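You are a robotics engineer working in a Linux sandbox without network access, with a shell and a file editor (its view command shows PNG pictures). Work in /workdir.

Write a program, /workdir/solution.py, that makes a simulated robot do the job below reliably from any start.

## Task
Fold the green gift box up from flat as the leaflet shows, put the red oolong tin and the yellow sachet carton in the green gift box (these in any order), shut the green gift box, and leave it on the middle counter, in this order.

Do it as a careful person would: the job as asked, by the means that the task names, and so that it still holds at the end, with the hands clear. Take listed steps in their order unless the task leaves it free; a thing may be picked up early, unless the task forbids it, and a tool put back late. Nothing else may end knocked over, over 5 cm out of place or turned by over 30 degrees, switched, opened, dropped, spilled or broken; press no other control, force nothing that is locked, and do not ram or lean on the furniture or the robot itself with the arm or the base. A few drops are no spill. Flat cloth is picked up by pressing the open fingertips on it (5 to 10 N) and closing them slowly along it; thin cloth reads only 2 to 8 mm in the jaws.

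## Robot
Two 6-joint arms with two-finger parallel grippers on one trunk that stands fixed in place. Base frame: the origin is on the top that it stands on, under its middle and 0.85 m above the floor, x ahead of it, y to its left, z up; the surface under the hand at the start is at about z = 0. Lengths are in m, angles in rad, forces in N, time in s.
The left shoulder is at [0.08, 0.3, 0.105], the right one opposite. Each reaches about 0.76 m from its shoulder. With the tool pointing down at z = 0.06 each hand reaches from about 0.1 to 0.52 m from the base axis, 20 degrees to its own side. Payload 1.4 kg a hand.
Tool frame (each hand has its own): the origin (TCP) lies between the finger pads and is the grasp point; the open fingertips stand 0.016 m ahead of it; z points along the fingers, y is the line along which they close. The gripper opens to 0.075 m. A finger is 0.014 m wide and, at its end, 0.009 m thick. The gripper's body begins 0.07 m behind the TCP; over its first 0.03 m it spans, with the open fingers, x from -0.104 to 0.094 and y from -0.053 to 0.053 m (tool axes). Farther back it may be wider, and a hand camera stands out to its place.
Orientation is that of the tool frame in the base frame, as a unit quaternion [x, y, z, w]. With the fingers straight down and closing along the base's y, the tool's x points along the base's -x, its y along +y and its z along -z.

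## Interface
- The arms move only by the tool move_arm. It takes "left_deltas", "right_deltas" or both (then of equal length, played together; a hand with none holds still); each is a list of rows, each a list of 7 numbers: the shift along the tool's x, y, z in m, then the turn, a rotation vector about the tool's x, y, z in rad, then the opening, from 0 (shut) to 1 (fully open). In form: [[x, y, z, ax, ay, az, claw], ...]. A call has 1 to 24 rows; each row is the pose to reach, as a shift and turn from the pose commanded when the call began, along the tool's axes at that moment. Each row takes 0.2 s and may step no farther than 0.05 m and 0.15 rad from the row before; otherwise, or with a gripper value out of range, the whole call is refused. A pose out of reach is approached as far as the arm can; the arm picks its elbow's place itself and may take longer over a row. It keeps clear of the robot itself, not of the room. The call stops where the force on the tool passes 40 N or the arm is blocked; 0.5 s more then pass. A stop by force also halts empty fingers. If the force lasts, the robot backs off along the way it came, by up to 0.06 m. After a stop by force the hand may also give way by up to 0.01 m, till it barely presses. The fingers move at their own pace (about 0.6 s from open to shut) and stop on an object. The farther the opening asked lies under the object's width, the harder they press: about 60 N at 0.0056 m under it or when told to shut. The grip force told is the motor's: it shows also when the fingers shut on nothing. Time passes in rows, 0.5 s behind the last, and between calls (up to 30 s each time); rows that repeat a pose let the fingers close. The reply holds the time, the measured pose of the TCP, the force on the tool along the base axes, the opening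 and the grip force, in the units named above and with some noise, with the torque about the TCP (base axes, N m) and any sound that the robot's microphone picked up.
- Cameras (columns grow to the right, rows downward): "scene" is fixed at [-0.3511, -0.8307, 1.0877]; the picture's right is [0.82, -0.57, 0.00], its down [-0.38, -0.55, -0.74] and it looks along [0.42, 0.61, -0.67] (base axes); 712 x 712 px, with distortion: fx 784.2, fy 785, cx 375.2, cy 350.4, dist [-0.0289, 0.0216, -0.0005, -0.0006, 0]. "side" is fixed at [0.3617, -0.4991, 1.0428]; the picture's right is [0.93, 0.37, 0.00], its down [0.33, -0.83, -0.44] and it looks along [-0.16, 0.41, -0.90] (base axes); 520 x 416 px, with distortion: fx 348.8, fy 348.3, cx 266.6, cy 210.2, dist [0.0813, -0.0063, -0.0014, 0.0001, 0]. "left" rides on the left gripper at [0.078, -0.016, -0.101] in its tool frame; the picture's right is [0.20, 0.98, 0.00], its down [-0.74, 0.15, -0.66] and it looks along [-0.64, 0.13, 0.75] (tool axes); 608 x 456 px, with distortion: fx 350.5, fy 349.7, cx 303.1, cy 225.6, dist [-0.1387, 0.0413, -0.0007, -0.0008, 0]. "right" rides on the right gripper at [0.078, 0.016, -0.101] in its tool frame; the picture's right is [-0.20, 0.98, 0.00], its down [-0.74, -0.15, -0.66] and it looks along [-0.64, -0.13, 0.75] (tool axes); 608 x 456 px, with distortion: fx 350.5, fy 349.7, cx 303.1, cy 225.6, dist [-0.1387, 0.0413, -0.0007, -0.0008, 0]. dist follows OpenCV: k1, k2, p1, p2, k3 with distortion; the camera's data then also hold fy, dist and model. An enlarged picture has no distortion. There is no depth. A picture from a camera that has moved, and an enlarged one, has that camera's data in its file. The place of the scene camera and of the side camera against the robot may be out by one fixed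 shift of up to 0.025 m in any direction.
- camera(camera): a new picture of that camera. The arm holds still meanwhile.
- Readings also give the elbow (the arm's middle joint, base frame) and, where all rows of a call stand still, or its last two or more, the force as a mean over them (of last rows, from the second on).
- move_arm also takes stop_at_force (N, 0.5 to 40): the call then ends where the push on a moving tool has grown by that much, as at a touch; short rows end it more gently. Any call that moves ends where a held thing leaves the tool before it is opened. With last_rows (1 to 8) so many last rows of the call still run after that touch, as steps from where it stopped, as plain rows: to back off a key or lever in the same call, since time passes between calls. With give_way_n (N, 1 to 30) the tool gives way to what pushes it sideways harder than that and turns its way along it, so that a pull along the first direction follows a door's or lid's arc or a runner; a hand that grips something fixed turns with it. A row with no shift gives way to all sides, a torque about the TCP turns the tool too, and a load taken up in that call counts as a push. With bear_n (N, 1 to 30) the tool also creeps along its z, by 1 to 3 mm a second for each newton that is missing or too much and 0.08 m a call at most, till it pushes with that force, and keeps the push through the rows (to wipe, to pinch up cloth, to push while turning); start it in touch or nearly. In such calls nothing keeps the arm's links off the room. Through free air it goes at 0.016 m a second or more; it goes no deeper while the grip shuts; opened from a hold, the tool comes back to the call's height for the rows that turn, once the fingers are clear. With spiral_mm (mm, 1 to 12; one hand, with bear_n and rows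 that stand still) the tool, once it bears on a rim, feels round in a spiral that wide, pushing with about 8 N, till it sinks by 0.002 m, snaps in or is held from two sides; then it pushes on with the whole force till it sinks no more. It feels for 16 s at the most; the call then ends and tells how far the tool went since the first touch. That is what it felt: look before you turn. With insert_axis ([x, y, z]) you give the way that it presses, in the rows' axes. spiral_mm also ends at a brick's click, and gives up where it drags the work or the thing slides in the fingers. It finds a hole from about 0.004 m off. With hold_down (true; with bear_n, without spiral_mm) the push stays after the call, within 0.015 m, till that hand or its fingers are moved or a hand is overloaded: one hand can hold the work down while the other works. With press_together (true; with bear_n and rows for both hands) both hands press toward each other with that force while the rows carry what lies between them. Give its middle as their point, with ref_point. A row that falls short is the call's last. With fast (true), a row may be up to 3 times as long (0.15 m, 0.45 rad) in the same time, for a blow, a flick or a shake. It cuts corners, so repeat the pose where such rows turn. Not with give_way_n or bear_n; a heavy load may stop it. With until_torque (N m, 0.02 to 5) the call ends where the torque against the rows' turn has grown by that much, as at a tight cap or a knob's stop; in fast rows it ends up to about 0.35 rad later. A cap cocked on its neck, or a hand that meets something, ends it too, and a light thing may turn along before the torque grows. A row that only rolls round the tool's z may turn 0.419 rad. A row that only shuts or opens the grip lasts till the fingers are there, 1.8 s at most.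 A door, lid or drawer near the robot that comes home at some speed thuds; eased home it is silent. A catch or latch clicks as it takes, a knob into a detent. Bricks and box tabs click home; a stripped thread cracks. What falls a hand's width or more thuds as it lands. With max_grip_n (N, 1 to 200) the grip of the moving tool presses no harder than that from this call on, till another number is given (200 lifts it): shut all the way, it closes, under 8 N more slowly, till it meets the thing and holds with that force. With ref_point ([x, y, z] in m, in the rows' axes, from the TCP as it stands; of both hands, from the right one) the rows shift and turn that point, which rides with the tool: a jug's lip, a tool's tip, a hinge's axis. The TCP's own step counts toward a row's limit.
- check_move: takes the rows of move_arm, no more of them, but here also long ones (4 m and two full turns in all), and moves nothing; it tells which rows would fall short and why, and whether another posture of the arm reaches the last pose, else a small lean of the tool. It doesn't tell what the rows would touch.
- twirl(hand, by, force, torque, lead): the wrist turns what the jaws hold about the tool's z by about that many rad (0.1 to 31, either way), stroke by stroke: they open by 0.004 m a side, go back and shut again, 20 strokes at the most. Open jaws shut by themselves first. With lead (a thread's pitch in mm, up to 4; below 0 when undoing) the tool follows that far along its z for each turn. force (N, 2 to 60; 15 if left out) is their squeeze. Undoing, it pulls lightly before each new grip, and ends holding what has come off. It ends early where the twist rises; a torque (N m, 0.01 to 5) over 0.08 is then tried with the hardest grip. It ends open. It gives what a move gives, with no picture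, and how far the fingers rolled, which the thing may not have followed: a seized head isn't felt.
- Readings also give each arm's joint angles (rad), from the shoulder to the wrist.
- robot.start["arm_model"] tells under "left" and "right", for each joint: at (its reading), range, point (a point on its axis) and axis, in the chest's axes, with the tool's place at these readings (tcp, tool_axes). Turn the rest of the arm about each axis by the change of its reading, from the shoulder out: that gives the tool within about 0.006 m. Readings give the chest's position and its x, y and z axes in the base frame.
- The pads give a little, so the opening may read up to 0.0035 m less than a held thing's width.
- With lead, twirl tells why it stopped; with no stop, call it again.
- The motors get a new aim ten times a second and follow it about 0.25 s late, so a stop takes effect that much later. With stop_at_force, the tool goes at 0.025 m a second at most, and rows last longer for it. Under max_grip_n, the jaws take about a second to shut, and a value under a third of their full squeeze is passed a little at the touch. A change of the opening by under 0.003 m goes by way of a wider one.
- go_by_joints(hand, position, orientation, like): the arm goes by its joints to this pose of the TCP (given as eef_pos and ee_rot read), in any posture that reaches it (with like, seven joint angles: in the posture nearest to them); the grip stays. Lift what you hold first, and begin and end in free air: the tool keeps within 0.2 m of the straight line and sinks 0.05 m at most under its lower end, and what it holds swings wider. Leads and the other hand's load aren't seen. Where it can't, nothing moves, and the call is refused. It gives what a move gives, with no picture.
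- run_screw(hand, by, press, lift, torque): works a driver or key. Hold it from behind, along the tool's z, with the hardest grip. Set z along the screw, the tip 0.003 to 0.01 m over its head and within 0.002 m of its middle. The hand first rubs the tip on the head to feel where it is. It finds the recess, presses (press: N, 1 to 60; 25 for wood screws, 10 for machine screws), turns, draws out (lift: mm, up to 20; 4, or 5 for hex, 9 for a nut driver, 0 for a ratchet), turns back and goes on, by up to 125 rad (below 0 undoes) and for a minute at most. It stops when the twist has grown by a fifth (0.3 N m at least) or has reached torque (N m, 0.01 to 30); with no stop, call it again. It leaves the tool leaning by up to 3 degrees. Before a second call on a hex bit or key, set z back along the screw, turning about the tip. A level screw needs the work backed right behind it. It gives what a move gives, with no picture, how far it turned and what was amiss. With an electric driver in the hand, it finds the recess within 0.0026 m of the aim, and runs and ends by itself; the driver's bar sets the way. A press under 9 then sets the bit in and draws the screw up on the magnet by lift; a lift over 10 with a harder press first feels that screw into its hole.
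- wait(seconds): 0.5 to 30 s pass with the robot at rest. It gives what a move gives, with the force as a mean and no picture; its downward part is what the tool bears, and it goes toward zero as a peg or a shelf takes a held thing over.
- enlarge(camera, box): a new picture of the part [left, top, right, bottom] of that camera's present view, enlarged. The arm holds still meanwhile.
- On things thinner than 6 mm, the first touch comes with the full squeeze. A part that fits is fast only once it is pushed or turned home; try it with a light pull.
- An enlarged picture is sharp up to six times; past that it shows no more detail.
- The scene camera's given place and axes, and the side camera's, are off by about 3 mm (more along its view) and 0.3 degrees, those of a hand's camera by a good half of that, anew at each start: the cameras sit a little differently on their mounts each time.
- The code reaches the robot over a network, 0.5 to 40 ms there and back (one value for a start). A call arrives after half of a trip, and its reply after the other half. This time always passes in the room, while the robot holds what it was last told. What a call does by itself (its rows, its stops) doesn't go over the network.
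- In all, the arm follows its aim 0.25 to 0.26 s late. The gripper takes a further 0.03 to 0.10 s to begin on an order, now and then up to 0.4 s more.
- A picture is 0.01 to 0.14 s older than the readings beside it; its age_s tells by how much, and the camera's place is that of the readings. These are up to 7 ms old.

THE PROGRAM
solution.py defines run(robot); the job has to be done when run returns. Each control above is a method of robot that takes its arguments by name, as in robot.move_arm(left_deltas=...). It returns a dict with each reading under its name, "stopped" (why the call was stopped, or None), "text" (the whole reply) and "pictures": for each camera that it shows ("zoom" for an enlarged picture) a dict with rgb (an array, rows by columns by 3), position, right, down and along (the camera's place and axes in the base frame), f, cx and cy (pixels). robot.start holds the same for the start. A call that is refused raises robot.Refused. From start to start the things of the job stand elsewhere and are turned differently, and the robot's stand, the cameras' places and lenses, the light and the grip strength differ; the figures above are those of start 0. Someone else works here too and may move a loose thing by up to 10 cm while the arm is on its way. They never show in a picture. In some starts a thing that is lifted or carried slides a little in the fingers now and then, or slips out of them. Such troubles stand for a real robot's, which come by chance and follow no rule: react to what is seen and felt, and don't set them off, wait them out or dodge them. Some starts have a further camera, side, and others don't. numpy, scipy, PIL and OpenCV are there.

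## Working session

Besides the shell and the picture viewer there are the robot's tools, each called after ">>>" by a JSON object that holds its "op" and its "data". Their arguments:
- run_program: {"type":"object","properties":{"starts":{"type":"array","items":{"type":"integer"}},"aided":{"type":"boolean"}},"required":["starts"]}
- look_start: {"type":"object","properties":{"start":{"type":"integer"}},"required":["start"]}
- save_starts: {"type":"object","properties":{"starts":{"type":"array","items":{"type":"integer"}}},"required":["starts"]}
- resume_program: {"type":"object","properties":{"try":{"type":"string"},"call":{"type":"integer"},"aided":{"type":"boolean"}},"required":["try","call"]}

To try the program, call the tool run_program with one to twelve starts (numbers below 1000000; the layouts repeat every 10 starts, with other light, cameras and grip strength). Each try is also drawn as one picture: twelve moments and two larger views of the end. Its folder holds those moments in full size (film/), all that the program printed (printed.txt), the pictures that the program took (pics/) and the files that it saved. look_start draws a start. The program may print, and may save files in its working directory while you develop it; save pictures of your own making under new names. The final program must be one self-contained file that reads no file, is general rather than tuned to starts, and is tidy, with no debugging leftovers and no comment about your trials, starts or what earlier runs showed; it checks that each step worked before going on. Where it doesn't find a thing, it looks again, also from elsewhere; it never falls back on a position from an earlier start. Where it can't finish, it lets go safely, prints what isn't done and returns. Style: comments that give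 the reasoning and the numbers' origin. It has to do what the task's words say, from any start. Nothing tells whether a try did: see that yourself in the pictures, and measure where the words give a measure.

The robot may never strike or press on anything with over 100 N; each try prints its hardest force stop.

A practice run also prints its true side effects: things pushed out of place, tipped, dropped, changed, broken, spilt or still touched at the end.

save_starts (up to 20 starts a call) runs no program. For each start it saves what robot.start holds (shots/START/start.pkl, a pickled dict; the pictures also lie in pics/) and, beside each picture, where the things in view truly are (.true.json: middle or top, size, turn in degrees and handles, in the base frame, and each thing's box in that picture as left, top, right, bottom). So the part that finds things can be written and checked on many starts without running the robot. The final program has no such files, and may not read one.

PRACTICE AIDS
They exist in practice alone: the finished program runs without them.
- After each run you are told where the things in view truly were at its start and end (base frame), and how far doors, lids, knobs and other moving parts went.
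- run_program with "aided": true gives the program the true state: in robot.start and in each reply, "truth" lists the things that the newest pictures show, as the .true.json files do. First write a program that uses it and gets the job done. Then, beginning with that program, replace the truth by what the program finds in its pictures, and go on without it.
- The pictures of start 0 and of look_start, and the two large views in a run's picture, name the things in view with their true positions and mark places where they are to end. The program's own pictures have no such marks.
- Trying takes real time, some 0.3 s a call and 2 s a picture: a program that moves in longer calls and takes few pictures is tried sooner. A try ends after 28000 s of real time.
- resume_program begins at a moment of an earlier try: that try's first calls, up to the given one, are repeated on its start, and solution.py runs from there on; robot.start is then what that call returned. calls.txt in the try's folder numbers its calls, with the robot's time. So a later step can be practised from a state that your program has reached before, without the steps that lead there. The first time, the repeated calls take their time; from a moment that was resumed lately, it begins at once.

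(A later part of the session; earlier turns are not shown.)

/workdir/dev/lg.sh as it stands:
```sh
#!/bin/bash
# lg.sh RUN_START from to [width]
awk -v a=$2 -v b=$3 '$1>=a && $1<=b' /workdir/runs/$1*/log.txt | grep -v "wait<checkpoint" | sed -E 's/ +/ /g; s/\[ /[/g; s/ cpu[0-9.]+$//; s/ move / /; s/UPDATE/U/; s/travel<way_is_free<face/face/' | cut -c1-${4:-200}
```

```bash
cd /workdir; dev/lg.sh 085_start108 0 400 260 | grep -A14 "====== fold_back" | head -60; dev/lg.sh 085_start108 0 900 260 | grep "======\|TROUBLE" | cut -c1-200
```

```text
 192 332.9 ====== fold_back cpu 42
 193 336.9 travel<park<fold_back l17 F[-5 -1 -2] w0.0 g44 head pan, tilt: [0.148, 1.201] 
 194 343.4 travel<approach<pinch<fold_back r24 F[4 -1 0] w30.0 g0 head pan, tilt: [0.148, 1.201] 
 195 347.2 MEET 14 -63 400 [-0.147, 0.051, 0.0, 1.815, 1.297, 1.58, -0.077] [0.101, -0.244, 0.0, 2.541, 0.733, 0.499, -0.593]
 195 347.2 travel<approach<pinch<fold_back r16 F[-1 -1 1] w30.0 g0 right hand out of reach, approached as far as the arm can: row 16 (row 16: the arm would meet the robot's body; short by 0.006 m and 0.052 rad) | head pan, tilt: [0.148, 1.201] 
 195 347.2 TROUBLE right hand out of reach, approached as far as the arm can: row 16 (row 16: the arm would meet the robot's body; short by 0.006 m and 0.052 rad) fold_back:1720>pinch:1470>approach:1383>travel:1233>move:1050>move_together:1069>send:1101
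 196 347.9 let_go<recover<recover l1 F[-3 -1 -2] w0.0 g44 head pan, tilt: [0.148, 1.201] 
 197 349.4 withdraw<let_go<recover<recover l5 F[-1 0 -2] w0.0 g44 head pan, tilt: [0.148, 1.201] 
 198 350.2 let_go<recover<recover r1 F[-1 0 0] w30.0 g0 head pan, tilt: [0.148, 1.201] 
 199 351.7 MEET 14 -63 394 [-0.147, 0.054, 0.0, 1.679, 1.457, 1.581, -0.077] [0.096, -0.25, 0.0, 2.543, 0.738, 0.492, -0.581]
 199 351.7 withdraw<let_go<recover<recover r7 F[-4 3 -1] w55.4 g0 right hand out of reach, approached as far as the arm can: row 5 (row 5: the arm would meet the robot's body; short by 0.011 m and 0.017 rad) | head pan, tilt: [0.148, 1.201] 
 200 352.7 travel<park<let_go<recover<recover l2 F[5 2 2] w0.0 g43 head pan, tilt: [0.148, 1.201] 
 201 357.6 travel<park<let_go<recover<recover r21 F[-8 3 4] w55.5 g1 head pan, tilt: [0.148, 1.201] {box168,46,-23}
 202 358.3 go_b travel<park<let_go<recover<recover r0 F[-8 2 3] w55.4 g0 head pan, tilt: [0.148, 1.201] 
 203 361.3 face<recover<recover l11 F[0 0 0] w0.0 g44 head pan, tilt: [0.148, 1.201] {box165,47,-22 B44}
--
 211 378.6 ====== fold_back cpu 50
 212 383.1 travel<approach<pinch<fold_back r15 F[3 -2 0] w30.4 g0 head pan, tilt: [0.148, 1.201] 
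 215 383.1 U[scsiri] fit 0.76 n0 box [171.7 49.4 -22. ] err [7.7 2.4 -0. ] F 72(83!) B 39 tuck 52 feL 27(-6!) tL -5(0) iL 4(0) feR 2(-6)
 216 384.8 approach<pinch<fold_back r1 F[-5 0 0] w30.4 g0 head pan, tilt: [0.148, 1.201] 
 217 386.5 pinch<fold_back r6 F[0 -4 2] w30.3 g0 head pan, tilt: [0.148, 1.201] {box158,52,-17}
 218 388.0 shut_on_card<pinch<fold_back r5 F[3 -1 2] w1.6 g57 head pan, tilt: [0.148, 1.201] {beR3}
 219 393.5 fold_back r24 F[-1 -1 7] w1.6 g57 head pan, tilt: [0.148, 1.201] {box208,66,2 B135 beR-0}
 220 394.2 fold_back r1 F[0 -1 6] w1.6 g57 head pan, tilt: [0.148, 1.201] 
 222 394.2 U[scsi] fit 0.84 n0 box [215.3 66.6 1.3] err [6.3 0.6 0.3] F 72(82!) B 135 tuck 52 feL 27(-6!) tL -5(0) iL 4(0) feR 2(-6)
 223 398.1 travel<approach<fold_back l9 F[5 -1 1] w0.0 g44 head pan, tilt: [0.148, 1.201] 
 226 398.1 U[scsile] fit 0.85 n0 box [216.6 66.2 1. ] err [6.6 1.2 -0. ] F 72(82!) B 136 tuck 52 feL 27(-6!) tL -5(0) iL 3(0) feR 2(-6)
 227 400.1 approach<fold_back l1 F[-3 2 -1] w0.0 g44 head pan, tilt: [0.148, 1.201] 
 228 402.0 fold_back l7 F[4 0 2] w0.0 g43 head pan, tilt: [0.148, 1.201] 
 229 403.8 withdraw<release<fold_back r6 F[1 2 1] w27.5 g0 head pan, tilt: [0.148, 1.201] 
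 230 405.9 fold_back l8 F[3 9 25] w0.0 g44 head pan, tilt: [0.148, 1.201] {B144 lid-0 beL-13 beR-12}
 36 73.5 ====== set_aside carton cpu 14
 55 97.9 ====== pull_back cpu 16
 67 113.5 ====== lift_tuck cpu 19
 92 154.5 ====== lift_tuck cpu 23
 106 176.3 ====== raise_lid cpu 25
 136 232.5 ====== lift_front cpu 31
 161 275.3 ====== lift_front cpu 35
 176 301.8 ====== lift_front cpu 39
 192 332.9 ====== fold_back cpu 42
 195 347.2 TROUBLE right hand out of reach, approached as far as the arm can: row 16 (row 16: the arm would meet the robot's body; short by 0.006 m and 0.052 rad) fold_back:1720>pinch:1470>approach:13
 211 378.6 ====== fold_back cpu 50
 239 433.0 ====== break_top 1 cpu 61
 285 516.8 ====== fold_ear 1 back cpu 80
 312 566.4 ====== fold_ear 1 front cpu 89
 325 588.4 ====== raise_side 1 cpu 92
 355 639.5 ====== raise_side 1 cpu 110
 368 660.7 TROUBLE stopped in row 16 (right hand): the force on the tool passed its limit at 46 N (the readings are from after the stop); the commanded pose is now the measured one raise_side:1814>fol
 385 699.4 ====== raise_side 1 cpu 121
 427 766.2 ====== raise_side 1 cpu 144
 461 824.6 ====== roll_side 1 cpu 169
 490 870.3 ====== raise_side 1 cpu 182
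 492 880.8 TROUBLE stopped in row 14 (left hand): the force on the tool passed its limit at 42 N (the readings are from after the stop); the commanded pose is now the measured one raise_side:1808>appr
 510 921.4 ====== fold_ear 1 front cpu 191
 527 944.9 TROUBLE stopped in row 12 (left hand): the force on the tool passed its limit at 44 N (the readings are from after the stop); the commanded pose is now the measured one fold_ear:1775>follow
```

```bash
cd /workdir; sed -i 's/| sed -E .s\/ +\/ \/g; /| sed -E '"'"'s\/(\\| )?head pan, tilt: \\[[^]]*\\]\/\/; s\/ +\/ \/g; /' dev/lg.sh; cat dev/lg.sh; dev/lg.sh 085_start108 136 192 200;  dev/lg.sh 085_start108 230 370 200 | grep -v "travel<\|approach<\|wait"
```

```text
#!/bin/bash
# lg.sh RUN_START from to [width]
awk -v a=$2 -v b=$3 '$1>=a && $1<=b' /workdir/runs/$1*/log.txt | grep -v "wait<checkpoint" | sed -E 's/(\| )?head pan, tilt: \[[^]]*\]//; s/ +/ /g; s/\[ /[/g; s/ cpu[0-9.]+$//; s/ move / /; s/UPDATE/U/; s/travel<way_is_free<face/face/' | cut -c1-${4:-200}
 136 232.5 ====== lift_front cpu 31
 137 235.6 travel<holder<lift_edge<lift_front l12 F[1 -1 1] w0.0 g44 
 138 242.0 travel<approach<pin<holder<lift_edge<lift_front r24 F[2 1 2] w0.0 g42 
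 139 245.1 travel<approach<pin<holder<lift_edge<lift_front r13 F[1 -1 2] w0.0 g42 
 142 245.1 U[scsiri] fit 0.84 n0 box [188.6 44.5 -27.5] err [6.6 2.5 -0.5] B 42 tuck 49
 143 246.6 approach<pin<holder<lift_edge<lift_front r1 F[1 2 1] w0.0 g42 
 144 248.5 feel<pin<holder<lift_edge<lift_front r7 F[-1 -1 6] w0.0 g42 
 145 249.7 pin<holder<lift_edge<lift_front r3 F[-1 3 19] w0.0 g42 
 146 250.4 travel<approach<lift_edge<lift_front l1 F[1 0 2] w0.0 g44 
 149 250.4 U[scsile] fit 0.80 n0 box [188.5 44.6 -27.4] err [6.5 2.6 -0.4] B 42 tuck 50
 150 252.0 approach<lift_edge<lift_front l1 F[0 2 1] w0.0 g44 
 151 254.1 feel<lift_edge<lift_front l8 F[-1 -2 22] w0.0 g44 
 152 256.4 lift_edge<lift_front l8 F[-5 6 1] w0.0 g44 
 153 257.3 lift_edge<lift_front l2 F[-3 4 -4] w0.0 g44 {F3}
 154 262.3 lift_edge<lift_front l22 F[0 0 -4] w0.0 g43 {box185,40,-29 F8}
 155 265.8 wait wait<lift_edge<lift_front 
 156 269.2 lift_edge<lift_front l14 F[-1 0 -2] w0.0 g44 
 157 273.4 face<inspect<lift_front l14 F[0 -1 -2] w0.0 g44 
 160 273.4 U[scsile] fit 0.85 n0 box [191.6 42. -28.7] err [6.6 3. 0.3] F 10 B 44 tuck 49
 161 275.3 ====== lift_front cpu 35
 162 279.8 travel<approach<lift_edge<lift_front l16 F[1 0 2] w0.0 g44 
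 165 279.8 U[scsile] fit 0.81 n0 box [191.3 42.1 -28.7] err [6.3 3.1 0.3] F 10 B 44 tuck 50
 166 281.4 approach<lift_edge<lift_front l1 F[1 2 0] w0.0 g43 
 167 284.9 lift_edge<lift_front l15 F[-6 8 -1] w0.0 g44 
 168 285.9 lift_edge<lift_front l2 F[-5 6 -3] w0.0 g44 {F12}
 169 288.6 lift_edge<lift_front l11 F[-7 0 0] w0.0 g43 {box189,37,-31 F45 B47}
 170 292.1 wait wait<lift_edge<lift_front 
 171 295.5 lift_edge<lift_front l14 F[-1 0 -3] w0.0 g43 {F30 feR6}
 172 300.0 face<inspect<lift_front l15 F[0 -1 -1] w0.0 g44 
 175 300.0 U[scsile] fit 0.91 n0 box [195. 39.8 -30.8] err [6. 2.8 0.2] F 31 B 46 tuck 49 feR 0(6)
 176 301.8 ====== lift_front cpu 39
 177 306.4 travel<approach<lift_edge<lift_front l17 F[1 -2 1] w0.0 g44 
 180 306.4 U[scsile] fit 0.91 n0 box [194.8 40. -30.7] err [5.8 3. 0.3] F 31 B 46 tuck 50 feR 0(6)
 181 307.9 approach<lift_edge<lift_front l1 F[1 -3 0] w0.0 g44 
 182 311.7 lift_edge<lift_front l16 F[-3 3 -1] w0.0 g44 
 183 312.7 lift_edge<lift_front l2 F[-4 4 -2] w0.0 g43 {F35 feR1}
 184 317.6 lift_edge<lift_front l22 F[-2 4 13] w0.0 g44 {F141 feL-11 feR-11}
 185 323.2 wait wait<lift_edge<lift_front {feL-18 feR-18}
 186 326.9 lift_edge<lift_front l16 F[1 0 -3] w0.0 g44 {F83 feL-6 feR-6}
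 187 328.7 withdraw<release<lift_front r6 F[-1 0 -3] w0.0 g42 
 188 330.9 face<inspect<lift_front l7 F[2 -2 3] w0.0 g44 
 191 330.9 U[scsile] fit 0.92 n0 box [194.2 39.2 -30.3] err [6.2 2.2 -0.3] F 83 B 46 tuck 49 feL -6 feR -6
 192 332.9 ====== fold_back cpu 42
 230 405.9 fold_back l8 F[3 9 25] w0.0 g44 {B144 lid-0 beL-13 beR-12}
 232 416.4 fold_back l17 F[-1 -2 -3] w0.0 g44 {beL-15 beR-15 wR2}
 235 429.4 face<inspect<fold_back l17 F[0 3 -3] w0.0 g43 
 238 429.4 U[scsile] fit 0.92 n0 box [183.6 80.1 -10.5] err [7.6 2.1 -0.5] F 81 B 82 tuck 50 feL 27(-6!) beL -12 tL -4(0) iL 4(0) feR -5 beR -16
 239 433.0 ====== break_top 1 cpu 61
 244 443.4 U[scsiri] fit 0.83 n0 box [183.4 79.6 -10.2] err [7.4 1.6 -0.2] F 81 B 82 tuck 50 feL 27(-6!) beL -15 tL -3(0) iL 5(0) feR -5 beR -15
 246 446.5 pinch<hold_front<break_top r4 F[-2 0 4] w27.5 g0 
 247 448.0 shut_on_card<pinch<hold_front<break_top r5 F[-1 1 2] w1.8 g56 
 248 451.4 hold_front<break_top r14 F[-2 1 0] w1.8 g57 {box221,-38,0 F90}
 250 451.4 U[scsi] fit 0.83 n0 box [228.1 -35.6 -0.2] err [7.1 2.4 -0.2] F 90 B 82 tuck 51 feL 27(-6!) beL -15 tL -3(0) iL 5(0) feR -5 beR -15 tR 5(0)
 251 453.9 withdraw<release<holder<lift_edge<break_top r8 F[-1 1 -2] w28.2 g0 {F83}
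 257 470.5 U[scsiri] fit 0.83 n0 box [228.1 -35.6 -0.4] err [7.1 2.4 -0.4] F 83 B 82 tuck 50 feL 27(-6!) beL -15 iL 5(0) feR -6 beR -15 oR -3(0) tR 5(0)
 259 474.2 feel<pin<holder<lift_edge<break_top r7 F[0 -2 6] w0.0 g40 
 260 475.3 pin<holder<lift_edge<break_top r3 F[3 3 16] w0.0 g40 
 264 476.1 U[scsile] fit 0.85 n0 box [228. -35.5 -0.4] err [7. 2.5 -0.4] F 83 B 81 tuck 50 feL 27(-6!) beL -15 iL 5(0) feR -6 beR -15 oR -3(0) tR 5(0) iR 3
 266 479.9 feel<lift_edge<break_top l8 F[3 -1 22] w0.0 g44 
 267 481.8 lift_edge<break_top l7 F[0 7 0] w0.0 g44 
 268 482.8 lift_edge<break_top l2 F[0 4 -3] w0.0 g44 
 269 487.8 lift_edge<break_top l22 F[-2 9 0] w0.0 g43 {tL31 iL23}
 271 494.2 lift_edge<break_top l12 F[0 0 -3] w0.0 g44 {tL13 iL9}
 274 494.2 U[scsile] fit 0.85 n0 box [227.9 -35.6 -0.3] err [6.9 2.4 -0.3] F 83 B 81 tuck 50 feL 27(-6!) beL -15 tL 27(13!) iL -1(9!) feR -6 beR -15 tR 4(0)
 275 501.9 face<inspect<break_top l24 F[0 0 -2] w0.0 g44 
 276 503.8 face<inspect<break_top l7 F[0 -2 -2] w0.0 g44 
 279 503.8 U[scsilele] fit 0.88 n0 box [227.8 -35.6 -0.3] err [6.8 2.4 -0.3] F 83 B 82 tuck 50 feL 27(-6!) beL -15 tL 30(13!) iL -4(9!) feR -6 beR -15
 280 511.8 face<inspect<break_top l24 F[2 -1 1] w0.0 g44 
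 281 514.6 face<inspect<break_top l11 F[2 0 2] w0.0 g44 
 284 514.6 U[scsilelele] fit 0.87 n0 box [227.7 -35.7 -0.3] err [6.7 3.3 -0.3] F 83 B 82 tuck 50 feL 27(-6!) beL -15 tL 26(13!) iL -1(9!) feR -6 beR -15
 285 516.8 ====== fold_ear 1 back cpu 80
 286 518.6 withdraw<release<pinch<hold_front<fold_ear r6 F[2 3 -2] w0.0 g40 
 292 535.4 U[scsiri] fit 0.82 n0 box [227.8 -35.8 -0.2] err [6.8 3.2 -0.2] F 83 B 82 tuck 51 feL 27(-6!) beL -15 tL 25(13!) iL -2(9!) feR -6 beR -14
 294 538.6 pinch<hold_front<fold_ear r4 F[2 -1 2] w27.9 g0 
 295 540.1 shut_on_card<pinch<hold_front<fold_ear r5 F[2 4 1] w2.4 g57 
 296 541.6 hold_front<fold_ear r5 F[-2 3 7] w2.4 g57 {F90}
 298 541.6 U[scsi] fit 0.80 n0 box [228.6 -37.1 -0.1] err [7.6 2.9 -0.1] F 89 B 82 tuck 51 feL 27(-6!) beL -15 tL 25(13!) iL -2(9!) feR -6 beR -14 oR -3(0) tR 3(0) iR 4(0)
 303 549.2 U[scsile] fit 0.84 n0 box [228.1 -37.2 0.2] err [7.1 2.8 0.2] F 89 B 82 tuck 51 feL 27(-6!) beL -15 tL 25(13!) iL -2(9!) feR -6 beR -14 oR -4(0) tR 3(0) iR 5(0)
 305 552.0 fold_ear l4 F[-1 1 4] w0.0 g44 
 306 556.0 fold_ear l17 F[-3 5 0] w0.0 g44 {beL144}
 308 564.3 fold_ear l11 F[0 -2 -3] w0.0 g44 {beL84}
 311 564.3 U[scsile] fit 0.80 n0 box [227.7 -37.5 0.5] err [7.7 2.5 0.5] F 89 B 78 tuck 51 feL 27(-6!) beL 85 tL 25(13!) iL -2(9!) feR -6 beR -14 oR -4(0) tR 3(0) iR 5(0)
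 312 566.4 ====== fold_ear 1 front cpu 89
 316 571.7 U[scsile] fit 0.82 n0 box [227.9 -37.5 0.5] err [7.9 2.5 -0.5] F 89 B 78 tuck 51 feL 27(-4!) beL 85 tL 25(13!) iL -2(9!) feR -6 beR -14 oR -4(0) tR 3 iR 5(0)
 318 574.7 fold_ear l4 F[-1 12 14] w0.0 g44 
 319 577.9 fold_ear l13 F[0 4 0] w0.0 g44 {box220,-41,1 feL-10 beL94}
 321 586.1 fold_ear l11 F[-1 -1 -3] w0.0 g44 {feL-4 beL84}
 324 586.1 U[scsile] fit 0.82 n0 box [227.5 -38. 0.7] err [7.5 3. -0.3] F 89 B 78 tuck 51 feL 104(-4!) beL 85 tL 25(13!) iL -2(9!) feR -6 beR -14 oR -4(0) tR 3 iR 5(0)
 325 588.4 ====== raise_side 1 cpu 92
 329 593.1 U[scsile] fit 0.83 n0 box [227.6 -38. 0.7] err [7.6 3. -0.3] F 89 B 77 tuck 51 feL 104(-4!) beL 85 tL 25(13!) iL -2(9!) feR -6 beR -14 oR -4(0) tR 3 iR 6(0)
 331 596.0 raise_side l4 F[-2 0 2] w74.6 g0 
 332 597.5 raise_side l5 F[2 1 0] w74.9 g2 {B74}
 333 601.2 raise_side l16 F[3 -2 2] w17.8 g0 {oL3 tL62 iL25}
 334 603.4 raise_side l8 F[-5 2 1] w2.1 g57 {tL65}
 335 607.5 raise_side l18 F[0 19 -13] w2.1 g57 {box224,-37,-1^12 B85 tL74 iL7 feR-9 oR9}
 337 614.8 raise_side l6 F[1 -2 0] w2.1 g57 {box224,-36,0^10 tL69 iL10}
 338 617.2 raise_side l7 F[-2 2 -4] w51.8 g0 {box224,-35,0^8 tL42}
 339 619.4 face<inspect<raise_side l7 F[1 -2 2] w51.8 g0 
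 342 619.4 U[scsile] fit 0.54 n0 box [237. -32. -2.1] err [13. 3. -2.1] TILT8 F 91 B 87 tuck 51 feL 104(-4!) beL 90(84) oL 13(3!) tL 36(42) iL 10 feR -6(-10) beR -12 wR -4(-0) oR 2(8) tR 3 iR 6(1)
 344 619.4 U[scsile] fit 0.44 n0 box [232.6 -31.5 -0.3] err [8.6 3.5 -0.3] TILT8 F 89 B 77(85) tuck 51 feL 104(-4!) beL 85 oL 20(3!) tL 13(42!) iL 23(10!) feR -6(-10) beR -11 oR -0(8) tR 4 iR 7(1)
 345 625.1 face<inspect<raise_side l6 F[0 -2 2] w51.8 g0 
 348 625.1 U[scsilele] fit 0.51 n0 box [233.1 -31. -0. ] err [9.1 4. -0. ] TILT8 F 93 B 77(85) tuck 51 feL 104(-4!) beL 85 oL 14(3!) tL 18(42!) iL 24(10!) feR -14(-10) beR -10(-13) oR -1(8!) tR 5(1) i
 350 625.1 U[scsilele] fit 0.54 n0 box [232.5 -30.9 0.1] err [9.5 4.1 0.1] TILT8 F 89 B 86 tuck 51 feL 104(-4!) beL 85 oL 17(3!) tL 10(42!) iL 29(10!) feR -14(-10) beR -11 oR -1(8!) tR 5(1) iR 9(1!)
 351 634.6 face<inspect<raise_side l6 F[0 -1 2] w51.8 g0 
 354 634.6 U[scsilelele] fit 0.60 n0 box [232.8 -32.5 0.2] err [9.8 2.5 0.2] TILT8 F 92 B 86 tuck 51 feL 104(-4!) beL 85 oL 10(3) tL 9(42!) iL 36(10!) feR -13 beR -11 oR 0(8) tR 6(1) iR 10(1!)
 355 639.5 ====== raise_side 1 cpu 110
 360 646.8 U[scsile] fit 0.52 n0 box [233.5 -33.8 -0.8] err [10.5 1.2 -0.8] TILT7 F 94(89) B 85 tuck 51 feL 104(-4!) beL 89(84) oL 15(0!) tL 7(42!) iL 33(10!) feR -13 beR -12 oR -1(7!) tR 5(1) iR 10(0
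 362 646.8 U[scsile] fit 0.50 n0 box [233.7 -34.4 -0.9] err [10.7 0.6 -0.9] TILT7 F 94(89) B 85 tuck 50 feL 104(-4!) beL 85 oL 14(0!) tL 7(42!) iL 33(10!) feR -13 beR -11 oR -1(7!) tR 5(1) iR 10(0!)
 364 651.4 raise_side l4 F[0 1 3] w60.8 g0 
 365 652.8 raise_side l4 F[0 2 -1] w53.7 g0 
 366 654.9 raise_side l8 F[3 -2 1] w18.6 g1 {tL61 iL15}
 367 657.0 raise_side l8 F[-1 2 1] w2.1 g57 {tL66}
 368 660.7 raise_side l18 F[3 -4 1] w1.9 g57 | stops so far: 1, the hardest at 46 N | stopped in row 16 (right hand): the force on the tool passed its limit at 46 N (the readings are from after the st
 368 660.7 TROUBLE stopped in row 16 (right hand): the force on the tool passed its limit at 46 N (the readings are from after the stop); the commanded pose is now the measured one raise_side:1814>fol
 369 663.0 let_go<recover<recover l8 F[1 -3 0] w1.9 g57 | stops so far: 1, the hardest at 46 N {tL63}
 370 665.0 withdraw<let_go<recover<recover l7 F[2 1 -3] w27.4 g0 | stops so far: 1, the hardest at 46 N {tL51 iL13}
```

```bash
cd /workdir; cat src/c_vision.py | grep -v '^\s*$' | cut -c1-180 | sed -n 1,330p
```

```text
# ---------------------------------------------------------------------------------- seeing
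ITEMS = {'tin': np.array([88., 52, 17]), 'carton': np.array([94., 55, 17])}    # measured from pictures
LEAFLET_LEAN = .445    # it leans back by 24 degrees
CELL = 3               # pixels to a cell of the coarse maps
# Where each part lies in the estimated state: the box (shift, tilt, yaw), its creases, the fixed
# cameras (shift, turn) and the arms' calibrations.
SLOT = {'box': slice(0, 6), 'creases': slice(6, 22), 'scene': slice(22, 28), 'side': slice(28, 34),
        'left': slice(34, 55), 'right': slice(55, 76)}
STATE = 76
GOOD_FIT, POOR_FIT = .7, .55    # share of the expected edges that is found when the model is right, and wrong
# shown and missed: for each crease, the squared travel (mm per degree) of the edge points that were found, and not.
Fit = collections.namedtuple('Fit', 'agreement found shown missed state covariance')
def tint_of(rgb):
    """The camera's colour cast, from the pale surfaces that fill most of a picture."""
    pixels = rgb[::4, ::4].reshape(-1, 3) + 1.
    bright, dull = pixels.max(1), pixels.min(1)
    pale = pixels[(bright < 245) & (dull > 50) & (dull > .7 * bright)]
    return np.median(pale / pale.mean(1, keepdims=True), 0) if len(pale) > 200 else np.ones(3)
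def given_pose(picture):
    axes = Rotation.from_matrix(np.c_[picture['right'], picture['down'], picture['along']]).as_matrix()
    return pose(np.array(picture['position']) * 1e3, axes)
class View:
    """One picture, freed of distortion and colour cast, with maps of the colours that matter."""
    def __init__(self, picture, source, tint, robot_balls, mount=None):
        self.source, self.mount = source, mount
        self.focal = np.array([picture['f'], picture.get('fy', picture['f'])])
        self.centre = np.array([picture['cx'], picture['cy']])
        self.given = given_pose(picture)
        self.joints = None if mount is None else inverse(source, self.given @ inv(mount))[0]
        self.size = np.array(picture['rgb'].shape[1::-1])
        lens = np.array([[self.focal[0], 0, self.centre[0]], [0, self.focal[1], self.centre[1]], [0, 0, 1]])
        maps = cv2.initUndistortRectifyMap(lens, np.array(picture.get('dist', [0] * 5), float), None, lens,
                                           tuple(map(int, self.size)), cv2.CV_32FC1)
        self.rgb = cv2.remap(np.ascontiguousarray(picture['rgb']), *maps, cv2.INTER_LINEAR, borderMode=cv2.BORDER_REPLICATE)
        r, g, b = cv2.split(cv2.GaussianBlur(np.float32(self.rgb), (0, 0), .7) / np.float32(tint) + 4)
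        # Ratios of the channels hold in sun and shade alike; half-way up each ramp lies between
        # the thing's colour and the counter's grey or the cut edges' tan. The card's green over red
        # is about 0.4; it throws up to 0.25 on the counter under a raised panel.
        over_red, over_blue = np.log(g / r), np.log(g / b)
        self.chroma = g - r
        ramps = {'box': np.minimum(over_red, 2.2 * over_blue) - .12,
                 'tin': -over_red - 1.5 * np.maximum(over_blue, 0) - .05,
                 'carton': np.min([over_blue - over_red - .14, 4 * over_blue + 2.2 * over_red, .25 - 3 * over_red], 0)}
        self.colour = {thing: np.clip(ramp / .24, 0, 1) for thing, ramp in ramps.items()}
        self.robot_balls = robot_balls
        self.pose = self.given
        self.hidden = self.weight = None
    def pixels(self, points):
        local = apply(inv(self.pose), points)
        return local[..., :2] / np.maximum(local[..., 2:], 8) * self.focal + self.centre
    def rays(self, pixels):
        rays = np.c_[(pixels - self.centre) / self.focal, np.ones(len(pixels))] @ self.pose[:3, :3].T
        return rays / norm(rays, axis=1, keepdims=True)
    def sample(self, image, pixels, outside=0):
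        at_ = np.float32(pixels).reshape(-1, 2)
        at_ = np.pad(at_, ((0, -len(at_) % 256 + 256), (0, 0))).reshape(-1, 256, 2)
        values = cv2.remap(image, at_, None, cv2.INTER_LINEAR, borderValue=outside)
        return values.ravel()[:pixels.size // 2].reshape(pixels.shape[:-1])
    def shrunk(self, image):
        w, h = self.size // CELL
        return cv2.resize(image[:h * CELL, :w * CELL], (int(w), int(h)), interpolation=cv2.INTER_AREA)
    def mask_robot(self):
        self.hidden = np.zeros(self.size[::-1], np.float32)
        depth = apply(inv(self.pose), self.robot_balls[:, :3])[:, 2]
        for centre, z, r in zip(self.pixels(self.robot_balls[:, :3]), depth, self.robot_balls[:, 3]):
            if z > r + 15 and abs(centre).max() < 3000:
                slant = np.hypot(1, norm((centre - self.centre) / self.focal))
                cv2.circle(self.hidden, tuple(map(int, centre)), int((1.15 * r + 3) * self.focal[0] / z * slant), 1, -1)
    def solid(self, *things):
        """Where these things' colours fill more than a cut edge's width."""
        return cv2.morphologyEx(np.max([self.colour[thing] for thing in things], 0), cv2.MORPH_OPEN, np.ones((9, 9)))
    def scale(self, point):
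        """mm to a pixel at that point."""
        return max(norm(point - self.pose[:3, 3]), 150) / self.focal[0]
    def draw(self, shapes, canvas=None):
        """Yields the coarse silhouette of each set of convex polygons."""
        empty = np.zeros(self.size[::-1] // CELL, np.float32) if canvas is None else canvas
        for polygons in np.int32(np.clip(((self.pixels(shapes) + .5) / CELL - .5) * 4, -30000, 30000)):
            canvas = empty.copy()
            for polygon in polygons:
                cv2.fillConvexPoly(canvas, polygon, 1, shift=2)
            yield canvas
    def overlap(self, shapes, weight, canvas=None):
        """For each set of polygons, the weight that it covers, in mm2."""
        area = (CELL * self.scale(shapes[0].reshape(-1, 3).mean(0))) ** 2
        return area * np.array([drawn.ravel() @ weight.ravel() for drawn in self.draw(shapes, canvas)])
    def evidence(self, thing, doubt=0):
        """+1 where the picture has the thing's colour, -1 where it has not, 0 behind the robot."""
        colour = self.colour[thing]
        return self.shrunk(colour * (1 - doubt) - (1 - colour) * (1 - self.hidden))
def grid(*axes):
    return np.array(list(itertools.product(*axes)), float)
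def climb(merit, start, steps, reach=2):
    """Coarse-to-fine search on a grid round the best point so far."""
    best = np.array(start, float)
    for step in steps:
        options = best + grid(*[range(-reach, reach + 1)] * len(best)) * step
        best = options[np.argmax(merit(options))]
    return best
def flats(options, z=0):
    """Poses on the counter from rows of x, y and yaw."""
    T = np.tile(up(z), (len(options), 1, 1))
    T[:, :3, :3], T[:, :2, 3] = swivel(2, np.radians(options[:, 2])), options[:, :2]
    return T
class World:
    """What is known of the box, the items, the leaflet, the cameras and the arms: a Kalman filter."""
    def __init__(self):
        self.state = np.r_[np.zeros(34), ARM_GUESS, ARM_GUESS]
        fixed = [14] * 3 + [.35] * 3    # as the task states for the fixed cameras
        self.covariance = np.diag(np.r_[np.ones(22), fixed, fixed, ARM_SPREAD, ARM_SPREAD] ** 2)
        self.items = {}        # name: pose of its middle, for those on the counter
        self.leaflet = None    # x of its foot, and the y of its two ends
        self.locked = {}       # crease: angle, for those that a finished side wall holds
        self.agreement = 0.
    @property
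    def box(self):
        x = self.state
        return pose(x[:3], spin([x[3], x[4], 0]) @ turn(Z, x[5]))
    @property
    def angles(self):
        return dict(zip(CREASES, self.state[SLOT['creases']]))
    def calibration(self, hand):
        return self.state[SLOT[hand]]
    def spread(self, crease):
        i = 6 + CREASES.index(crease)
        return self.covariance[i, i] ** .5
    def expect(self, box=None, angles=()):
        if box is not None:
            self.state[:6] = [*box[:2, 3], 0, 0, 0, bearing(box[:3, 0])]
        for name, angle in dict(angles).items():
            self.state[6 + CREASES.index(name)] = angle
    def forget(self, box_spread, crease_spreads):
        """The box may have moved: start it afresh, level on the counter, and keep the calibration."""
        self.state[2:5] = 0
        self.covariance[:22], self.covariance[:, :22] = 0, 0
        self.covariance[:22, :22] = np.diag(np.r_[box_spread, crease_spreads] ** 2.)
    def camera(self, view, state, wobble=np.zeros(6)):
        """True pose of a view's camera; wobble is what the calibration leaves unexplained in it."""
        part = state[SLOT[view.source]]
        if view.mount is None:
            return pose(view.given[:3, 3] + part[:3] + wobble[:3], spin(part[3:] + wobble[3:]) @ view.given[:3, :3])
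        tool = true_tool(view.source, part, view.joints)
        return pose(wobble[:3]) @ about(tool[:3, 3], wobble[3:]) @ tool @ view.mount @ pose(
            view.mount[:3, :3].T @ part[15:18], spin(part[18:]))
    def prepare(self, view, wobble=np.zeros(6)):
        view.pose = self.camera(view, self.state, wobble)
        view.mask_robot()
        view.hidden = np.maximum(view.hidden, view.solid('tin', 'carton'))
        doubt = np.zeros_like(view.hidden)
        if self.leaflet is not None:    # its pictures are green too
            foot, right, left = self.leaflet
            sheet = [[foot + LEAFLET_LEAN * z, y, z] for z, ys in ((0, (right, left)), (265, (left, right)))
                     for y in np.linspace(*ys, 8)]
            cv2.fillConvexPoly(doubt, np.int32(np.clip(view.pixels(sheet), -9000, 9000)), .6)
        view.weight = view.evidence('box', doubt)
    # Coarse searches by silhouette: they bring the model within reach of the fit to edges.
    def place(self, views, steps, start=None):
        """Shifts and turns the box on the counter to where its silhouette fits best."""
        local = outlines(fold(self.angles))[0]
        start = self.state[[0, 1, 5]] if start is None else start
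        def merit(options):
            shapes = carry(flats(options)[:, None, None], local)
            return sum(view.overlap(shapes, view.weight) for view in views) - 3 * norm(options - start, axis=1)
        best = climb(merit, start, steps)
        self.state[[0, 1, 5]] = best
        return merit(best[None])[0]
    def aim(self, view):
        """The wobble that turns a hand camera's picture onto the box, before that arm is calibrated."""
        shapes, placed = outlines(fold(self.angles, self.box)), view.pose
        pivot = true_tool(view.source, self.calibration(view.source), view.joints)[:3, 3]
        def merit(options):
            turned = [apply(about(placed[:3, 3], -placed[:3, :3] @ option), shapes[0]) for option in options]
            return view.overlap(np.array(turned), view.weight) - 10 * norm(options, axis=1)
        vector = placed[:3, :3] @ climb(merit, NIL, (4, 1.5))
        return np.r_[apply(about(placed[:3, 3], vector), pivot) - pivot, vector]
    def scan(self, views, ranges, expected):
        """Tries one crease, or two together, through their ranges: the faces must lie on green, and
        the cut edges, which show a panel even in front of another one, must not."""
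        creases, step = list(ranges), 2 if len(ranges) == 1 else 6
        options = grid(*[expected[name] + step * np.arange((low - expected[name]) // step, (high - expected[name]) / step + 1)
                         for name, (low, high) in ranges.items()])
        moving = HANGS_ON[:, [CREASES.index(name) for name in creases]].any(1)
        still = [name for name, moves in zip(NAMES, moving) if not moves]
        poses = fold({**self.angles, **dict(zip(creases, options.T))}, self.box)
        shapes = outlines(poses, [name for name in NAMES if name not in still])
        rim = np.flatnonzero(moving[RIM_PANEL])[::len(creases) ** 2]
        frames = stacked(poses)[:, RIM_PANEL[rim]]
        points, outward = carry(frames, RIM_POINT[rim]), swing(frames, RIM_OUT[rim])
        merit = -100 * np.minimum(((options - [expected[name] for name in creases]) / 20) ** 2, 2).sum(1)
        for view in views:
            rest = next(view.draw(outlines(poses, still)))
            merit += view.overlap(shapes, view.weight, rest)
            rays = points - view.pose[:3, 3]
            far = norm(rays, axis=2)
            rays /= far[..., None]
            pixels = view.pixels(points)
            green = view.sample(view.colour['box'], pixels, .5)
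            gain = np.maximum(-np.sum(rays * outward, 2), 0) * view.sample(rest, pixels / CELL)
            gain *= (1 - green) * (1 - view.sample(view.hidden, pixels)) - green
            counts = np.nonzero(gain)
            gain[counts] *= cast(poses, view.pose[:3, 3], rays[counts], still)[0] > far[counts] - 2
            merit += 2 * CARD * RIM_STEP * len(creases) ** 2 * gain.sum(1)
        self.expect(angles=zip(creases, options[np.argmax(merit)]))
    # The fine fit.
    @staticmethod
    def edges(view, poses):
        """Where this view should show a green face bordering on something else: along cut edges, and along
        creases that stand against the background. Gives panel numbers, points and normals in the picture."""
        eye, frames = view.pose[:3, 3], stacked(poses)
        eyes = np.einsum('nji,nj->ni', frames[:, :3, :3], eye - frames[:, :3, 3])
        upper = RIM_POINT + np.outer(np.sign(eyes[RIM_PANEL, 2] - CARD / 2) * CARD / 2, Z)
        flank = np.cross(FOLD_AXIS, eyes[FOLD_PARENT] - FOLD_POINT)
        flank /= norm(flank, axis=1, keepdims=True)
        panels, twins = np.r_[RIM_PANEL, FOLD_PARENT, FOLD_PARENT], np.r_[RIM_PANEL, FOLD_PANEL, FOLD_PANEL]
        local = np.r_[upper, FOLD_POINT + flank * CARD / 2, FOLD_POINT - flank * CARD / 2]
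        points = carry(frames[panels], local)
        pixels = view.pixels(points)
        along = view.pixels(points + swing(frames[panels], np.r_[np.cross(RIM_OUT, Z), FOLD_AXIS, FOLD_AXIS])) - pixels
        outward = view.pixels(points + swing(frames[panels], np.r_[RIM_OUT, flank, -flank])) - pixels
        normal = np.c_[-along[:, 1], along[:, 0]] / (norm(along, axis=1, keepdims=True) + 1e-9)
        normal *= np.sign(np.sum(normal * outward, 1))[:, None]
        keep = np.flatnonzero((pixels > 6).all(1) & (pixels < view.size - 7).all(1) & (norm(along, axis=1) > .15)
                              & (view.sample(view.hidden, pixels + 5 * normal) < .5))
        cut = panels[keep] == twins[keep]
        inward = np.where(cut, 2.5, 2.5 + CARD / view.scale(frames[0, :3, 3]))[:, None]
        probes = np.r_[pixels[keep] - inward * normal[keep], pixels[keep] + 2 * normal[keep]]
        _, who, face = (part.reshape(2, -1) for part in cast(poses, eye, view.rays(probes)))
        own = (who[0] == panels[keep]) | (who[0] == twins[keep])
        keep = keep[own & face[0] & np.where(cut, ~face[1], who[1] < 0)]
        return panels[keep], local[keep], normal[keep]
    @staticmethod
    def seek(view, pixels, normal, reach):
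        """How far along each normal the green ends (pixels), and whether it does so within reach."""
        steps = np.arange(-np.ceil(reach) - 4, np.ceil(reach) + 4.1, .5)
        line = pixels[:, None] + steps[:, None] * normal[:, None]
        green, chroma = view.sample(view.colour['box'], line), view.sample(view.chroma, line)
        ends = (green[:, 3:-13] > .5) & (np.minimum(green[:, 10:-6], green[:, 13:-3]) < .5)
        strength = np.sqrt(np.maximum(chroma[:, 6:-10] - chroma[:, 10:-6], 0)) * ends * (1 - .5 * abs(steps[8:-8]) / (reach + 1))
        rows, best = np.arange(len(line)), np.argmax(strength, 1)
        near = best[:, None] + np.arange(4, 12)
        slope = np.maximum(chroma[rows[:, None], near] - chroma[rows[:, None], near + 1], 0) ** 2 + 1e-9
        return np.sum(slope * (steps[near] + .25), 1) / slope.sum(1), strength[rows, best] > 0
    def fit(self, views, prior, reaches=(7, 4.5, 3, 2, 2), wobbles=None):
        """Fits the whole state to the edges in these views, starting from the present state."""
        size = STATE + 6 * len(views)
        loose = [[.2] * 3 + [.01] * 3 if view.mount is None else [.7] * 3 + [.25] * 3 for view in views]
        known = np.diag(np.r_[np.zeros(STATE), np.ravel(loose) ** -2.])
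        known[:STATE, :STATE] = np.linalg.inv(self.covariance)
        prior = np.r_[prior, np.zeros(size - STATE)]
        x = np.r_[self.state, np.zeros(size - STATE) if wobbles is None else np.ravel(wobbles)]
        own = [np.arange(STATE + 6 * i, STATE + 6 * i + 6) for i in range(len(views))]
        motions = [self.camera_motion(view, x, columns) for view, columns in zip(views, own)]
        for round_, reach in enumerate(reaches):
            self.state = x[:STATE]
            poses = fold(self.angles, self.box)
            for view, columns in zip(views, own):
                view.pose = self.camera(view, x, x[columns])
            if round_ % 2 == 0:
                edges = [self.edges(view, poses) for view in views]
            parts = [self.residuals(view, poses, *edge, motion, reach) for view, edge, motion in zip(views, edges, motions)]
            error, slopes, found = map(np.concatenate, zip(*parts))
            change = np.zeros(size)
            for _ in range(4):    # Cauchy weights; an edge point counts as good to about 1 mm
                weight = found / (1 + ((error + slopes @ change) / max(.6, reach / 4)) ** 2)
                information = known + (slopes.T * weight) @ slopes
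                change = np.linalg.solve(information, known @ (prior - x) - (slopes.T * weight) @ error)
            x = x + change
        self.state, self.covariance = x[:STATE], np.linalg.inv(information)[:STATE, :STATE]
        found &= abs(error + slopes @ change) < 1
        travel = slopes[:, SLOT['creases']] ** 2
        self.agreement = found.sum() / (len(found) + 10)
        return Fit(self.agreement, found.sum(), found @ travel, ~found @ travel, self.state, self.covariance)
    def camera_motion(self, view, x, columns):
        """How each entry of the state shifts and turns a view's camera: 6 x entries, in mm and degrees."""
        motion, base = np.zeros((6, len(x))), self.camera(view, x, x[columns])
        for i in np.r_[np.arange(STATE)[SLOT[view.source]], columns]:
            nudged = x + .1 * (np.arange(len(x)) == i)
            moved = self.camera(view, nudged, nudged[columns])
            motion[:, i] = np.r_[moved[:3, 3] - base[:3, 3], rotvec(moved[:3, :3] @ base[:3, :3].T)] / .1
        return motion
    def residuals(self, view, poses, panels, local, normal, motion, reach):
        """Distances (mm) from the model's edges to those seen, their slopes over the state, and which were seen."""
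        points = carry(stacked(poses)[panels], local)
        shift, found = self.seek(view, view.pixels(points), normal, reach / view.scale(self.state[:3]) + .5)
        seen = apply(inv(view.pose), points)
        across = np.c_[normal, -np.sum(normal * seen[:, :2], 1) / seen[:, 2]] @ view.pose[:3, :3].T
        def rigid(pivot):
            return np.c_[across, np.radians(np.cross(points - pivot, across))]
        slopes = -rigid(view.pose[:3, 3]) @ motion
        slopes[:, :6] = rigid(self.state[:3])
        moment = rigid(NIL)[:, 3:]
        for i, name in enumerate(CREASES):
            point, axis = apply(poses[name], HINGE[name][0]), poses[name][:3, :3] @ HINGE[name][1]
            slopes[:, 6 + i] = HANGS_ON[panels, i] * (moment @ axis + np.radians(across @ np.cross(point, axis)))
        return -shift * seen[:, 2] / view.focal[0], slopes, found
    def update(self, views, ranges, anew=False):
        """Fits the box to new views. The creases named are searched through their ranges; if the edges then
        agree badly, so is the box's place (anew: widely), and then any crease whose panel is not where expected."""
        self.expect(angles=self.locked)
        for view in views:
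            self.prepare(view)
        expected, start, covariance = self.angles, self.state.copy(), self.covariance
        def attempt(ranges, steps=(), place=start[[0, 1, 5]]):
            loose = [name for name in CREASES if name in ranges and name not in self.locked]
            self.state, self.covariance = start.copy(), covariance.copy()
            for view in views:
                view.pose = self.camera(view, self.state)
            self.place(views, steps, place)
            for name in loose:
                chain = {'back': 'lid', 'lid': 'tuck', 'outerL': 'topL', 'outerR': 'topR'}.get(name)
                if chain in loose:
                    self.scan(views, {name: ranges[name], chain: ranges[chain]}, expected)
                self.scan(views, {name: ranges[name]}, expected)
            self.forget([10, 10, .4, .5, .5, 4], [1 if name in self.locked else 10 if name in loose else 3 for name in CREASES])
            fit = self.fit(views, self.state.copy())
            # A crease that nothing has touched keeps its angle, unless the edges show well that it has changed.
            self.expect(angles={name: expected[name] for name, shown, missed in zip(CREASES, fit.shown, fit.missed)
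                                if name not in loose and shown < max(missed, 6)})
            return fit._replace(state=self.state)
        def better(one, other, by):
            return other if other.agreement > one.agreement + by else one
        best = attempt(ranges)
        if best.agreement < GOOD_FIT:
            best = better(best, attempt(ranges, [[45, 45, 15]] * anew + [[14, 14, 6], [5, 5, 2]]), .04)
        astray = {name: (max(expected[name] - 35, -25), expected[name] + 35) for name, shown, missed in zip(CREASES, best.shown, best.missed)
                  if name not in {**ranges, **self.locked} and missed > max(2 * shown, 10)}
        if astray:
            best = better(best, attempt({**ranges, **astray}, place=best.state[[0, 1, 5]]), .015)
        self.agreement, self.state, self.covariance = best.agreement, best.state, best.covariance
        if self.agreement < GOOD_FIT:    # a poor fit must not spoil the calibration
```

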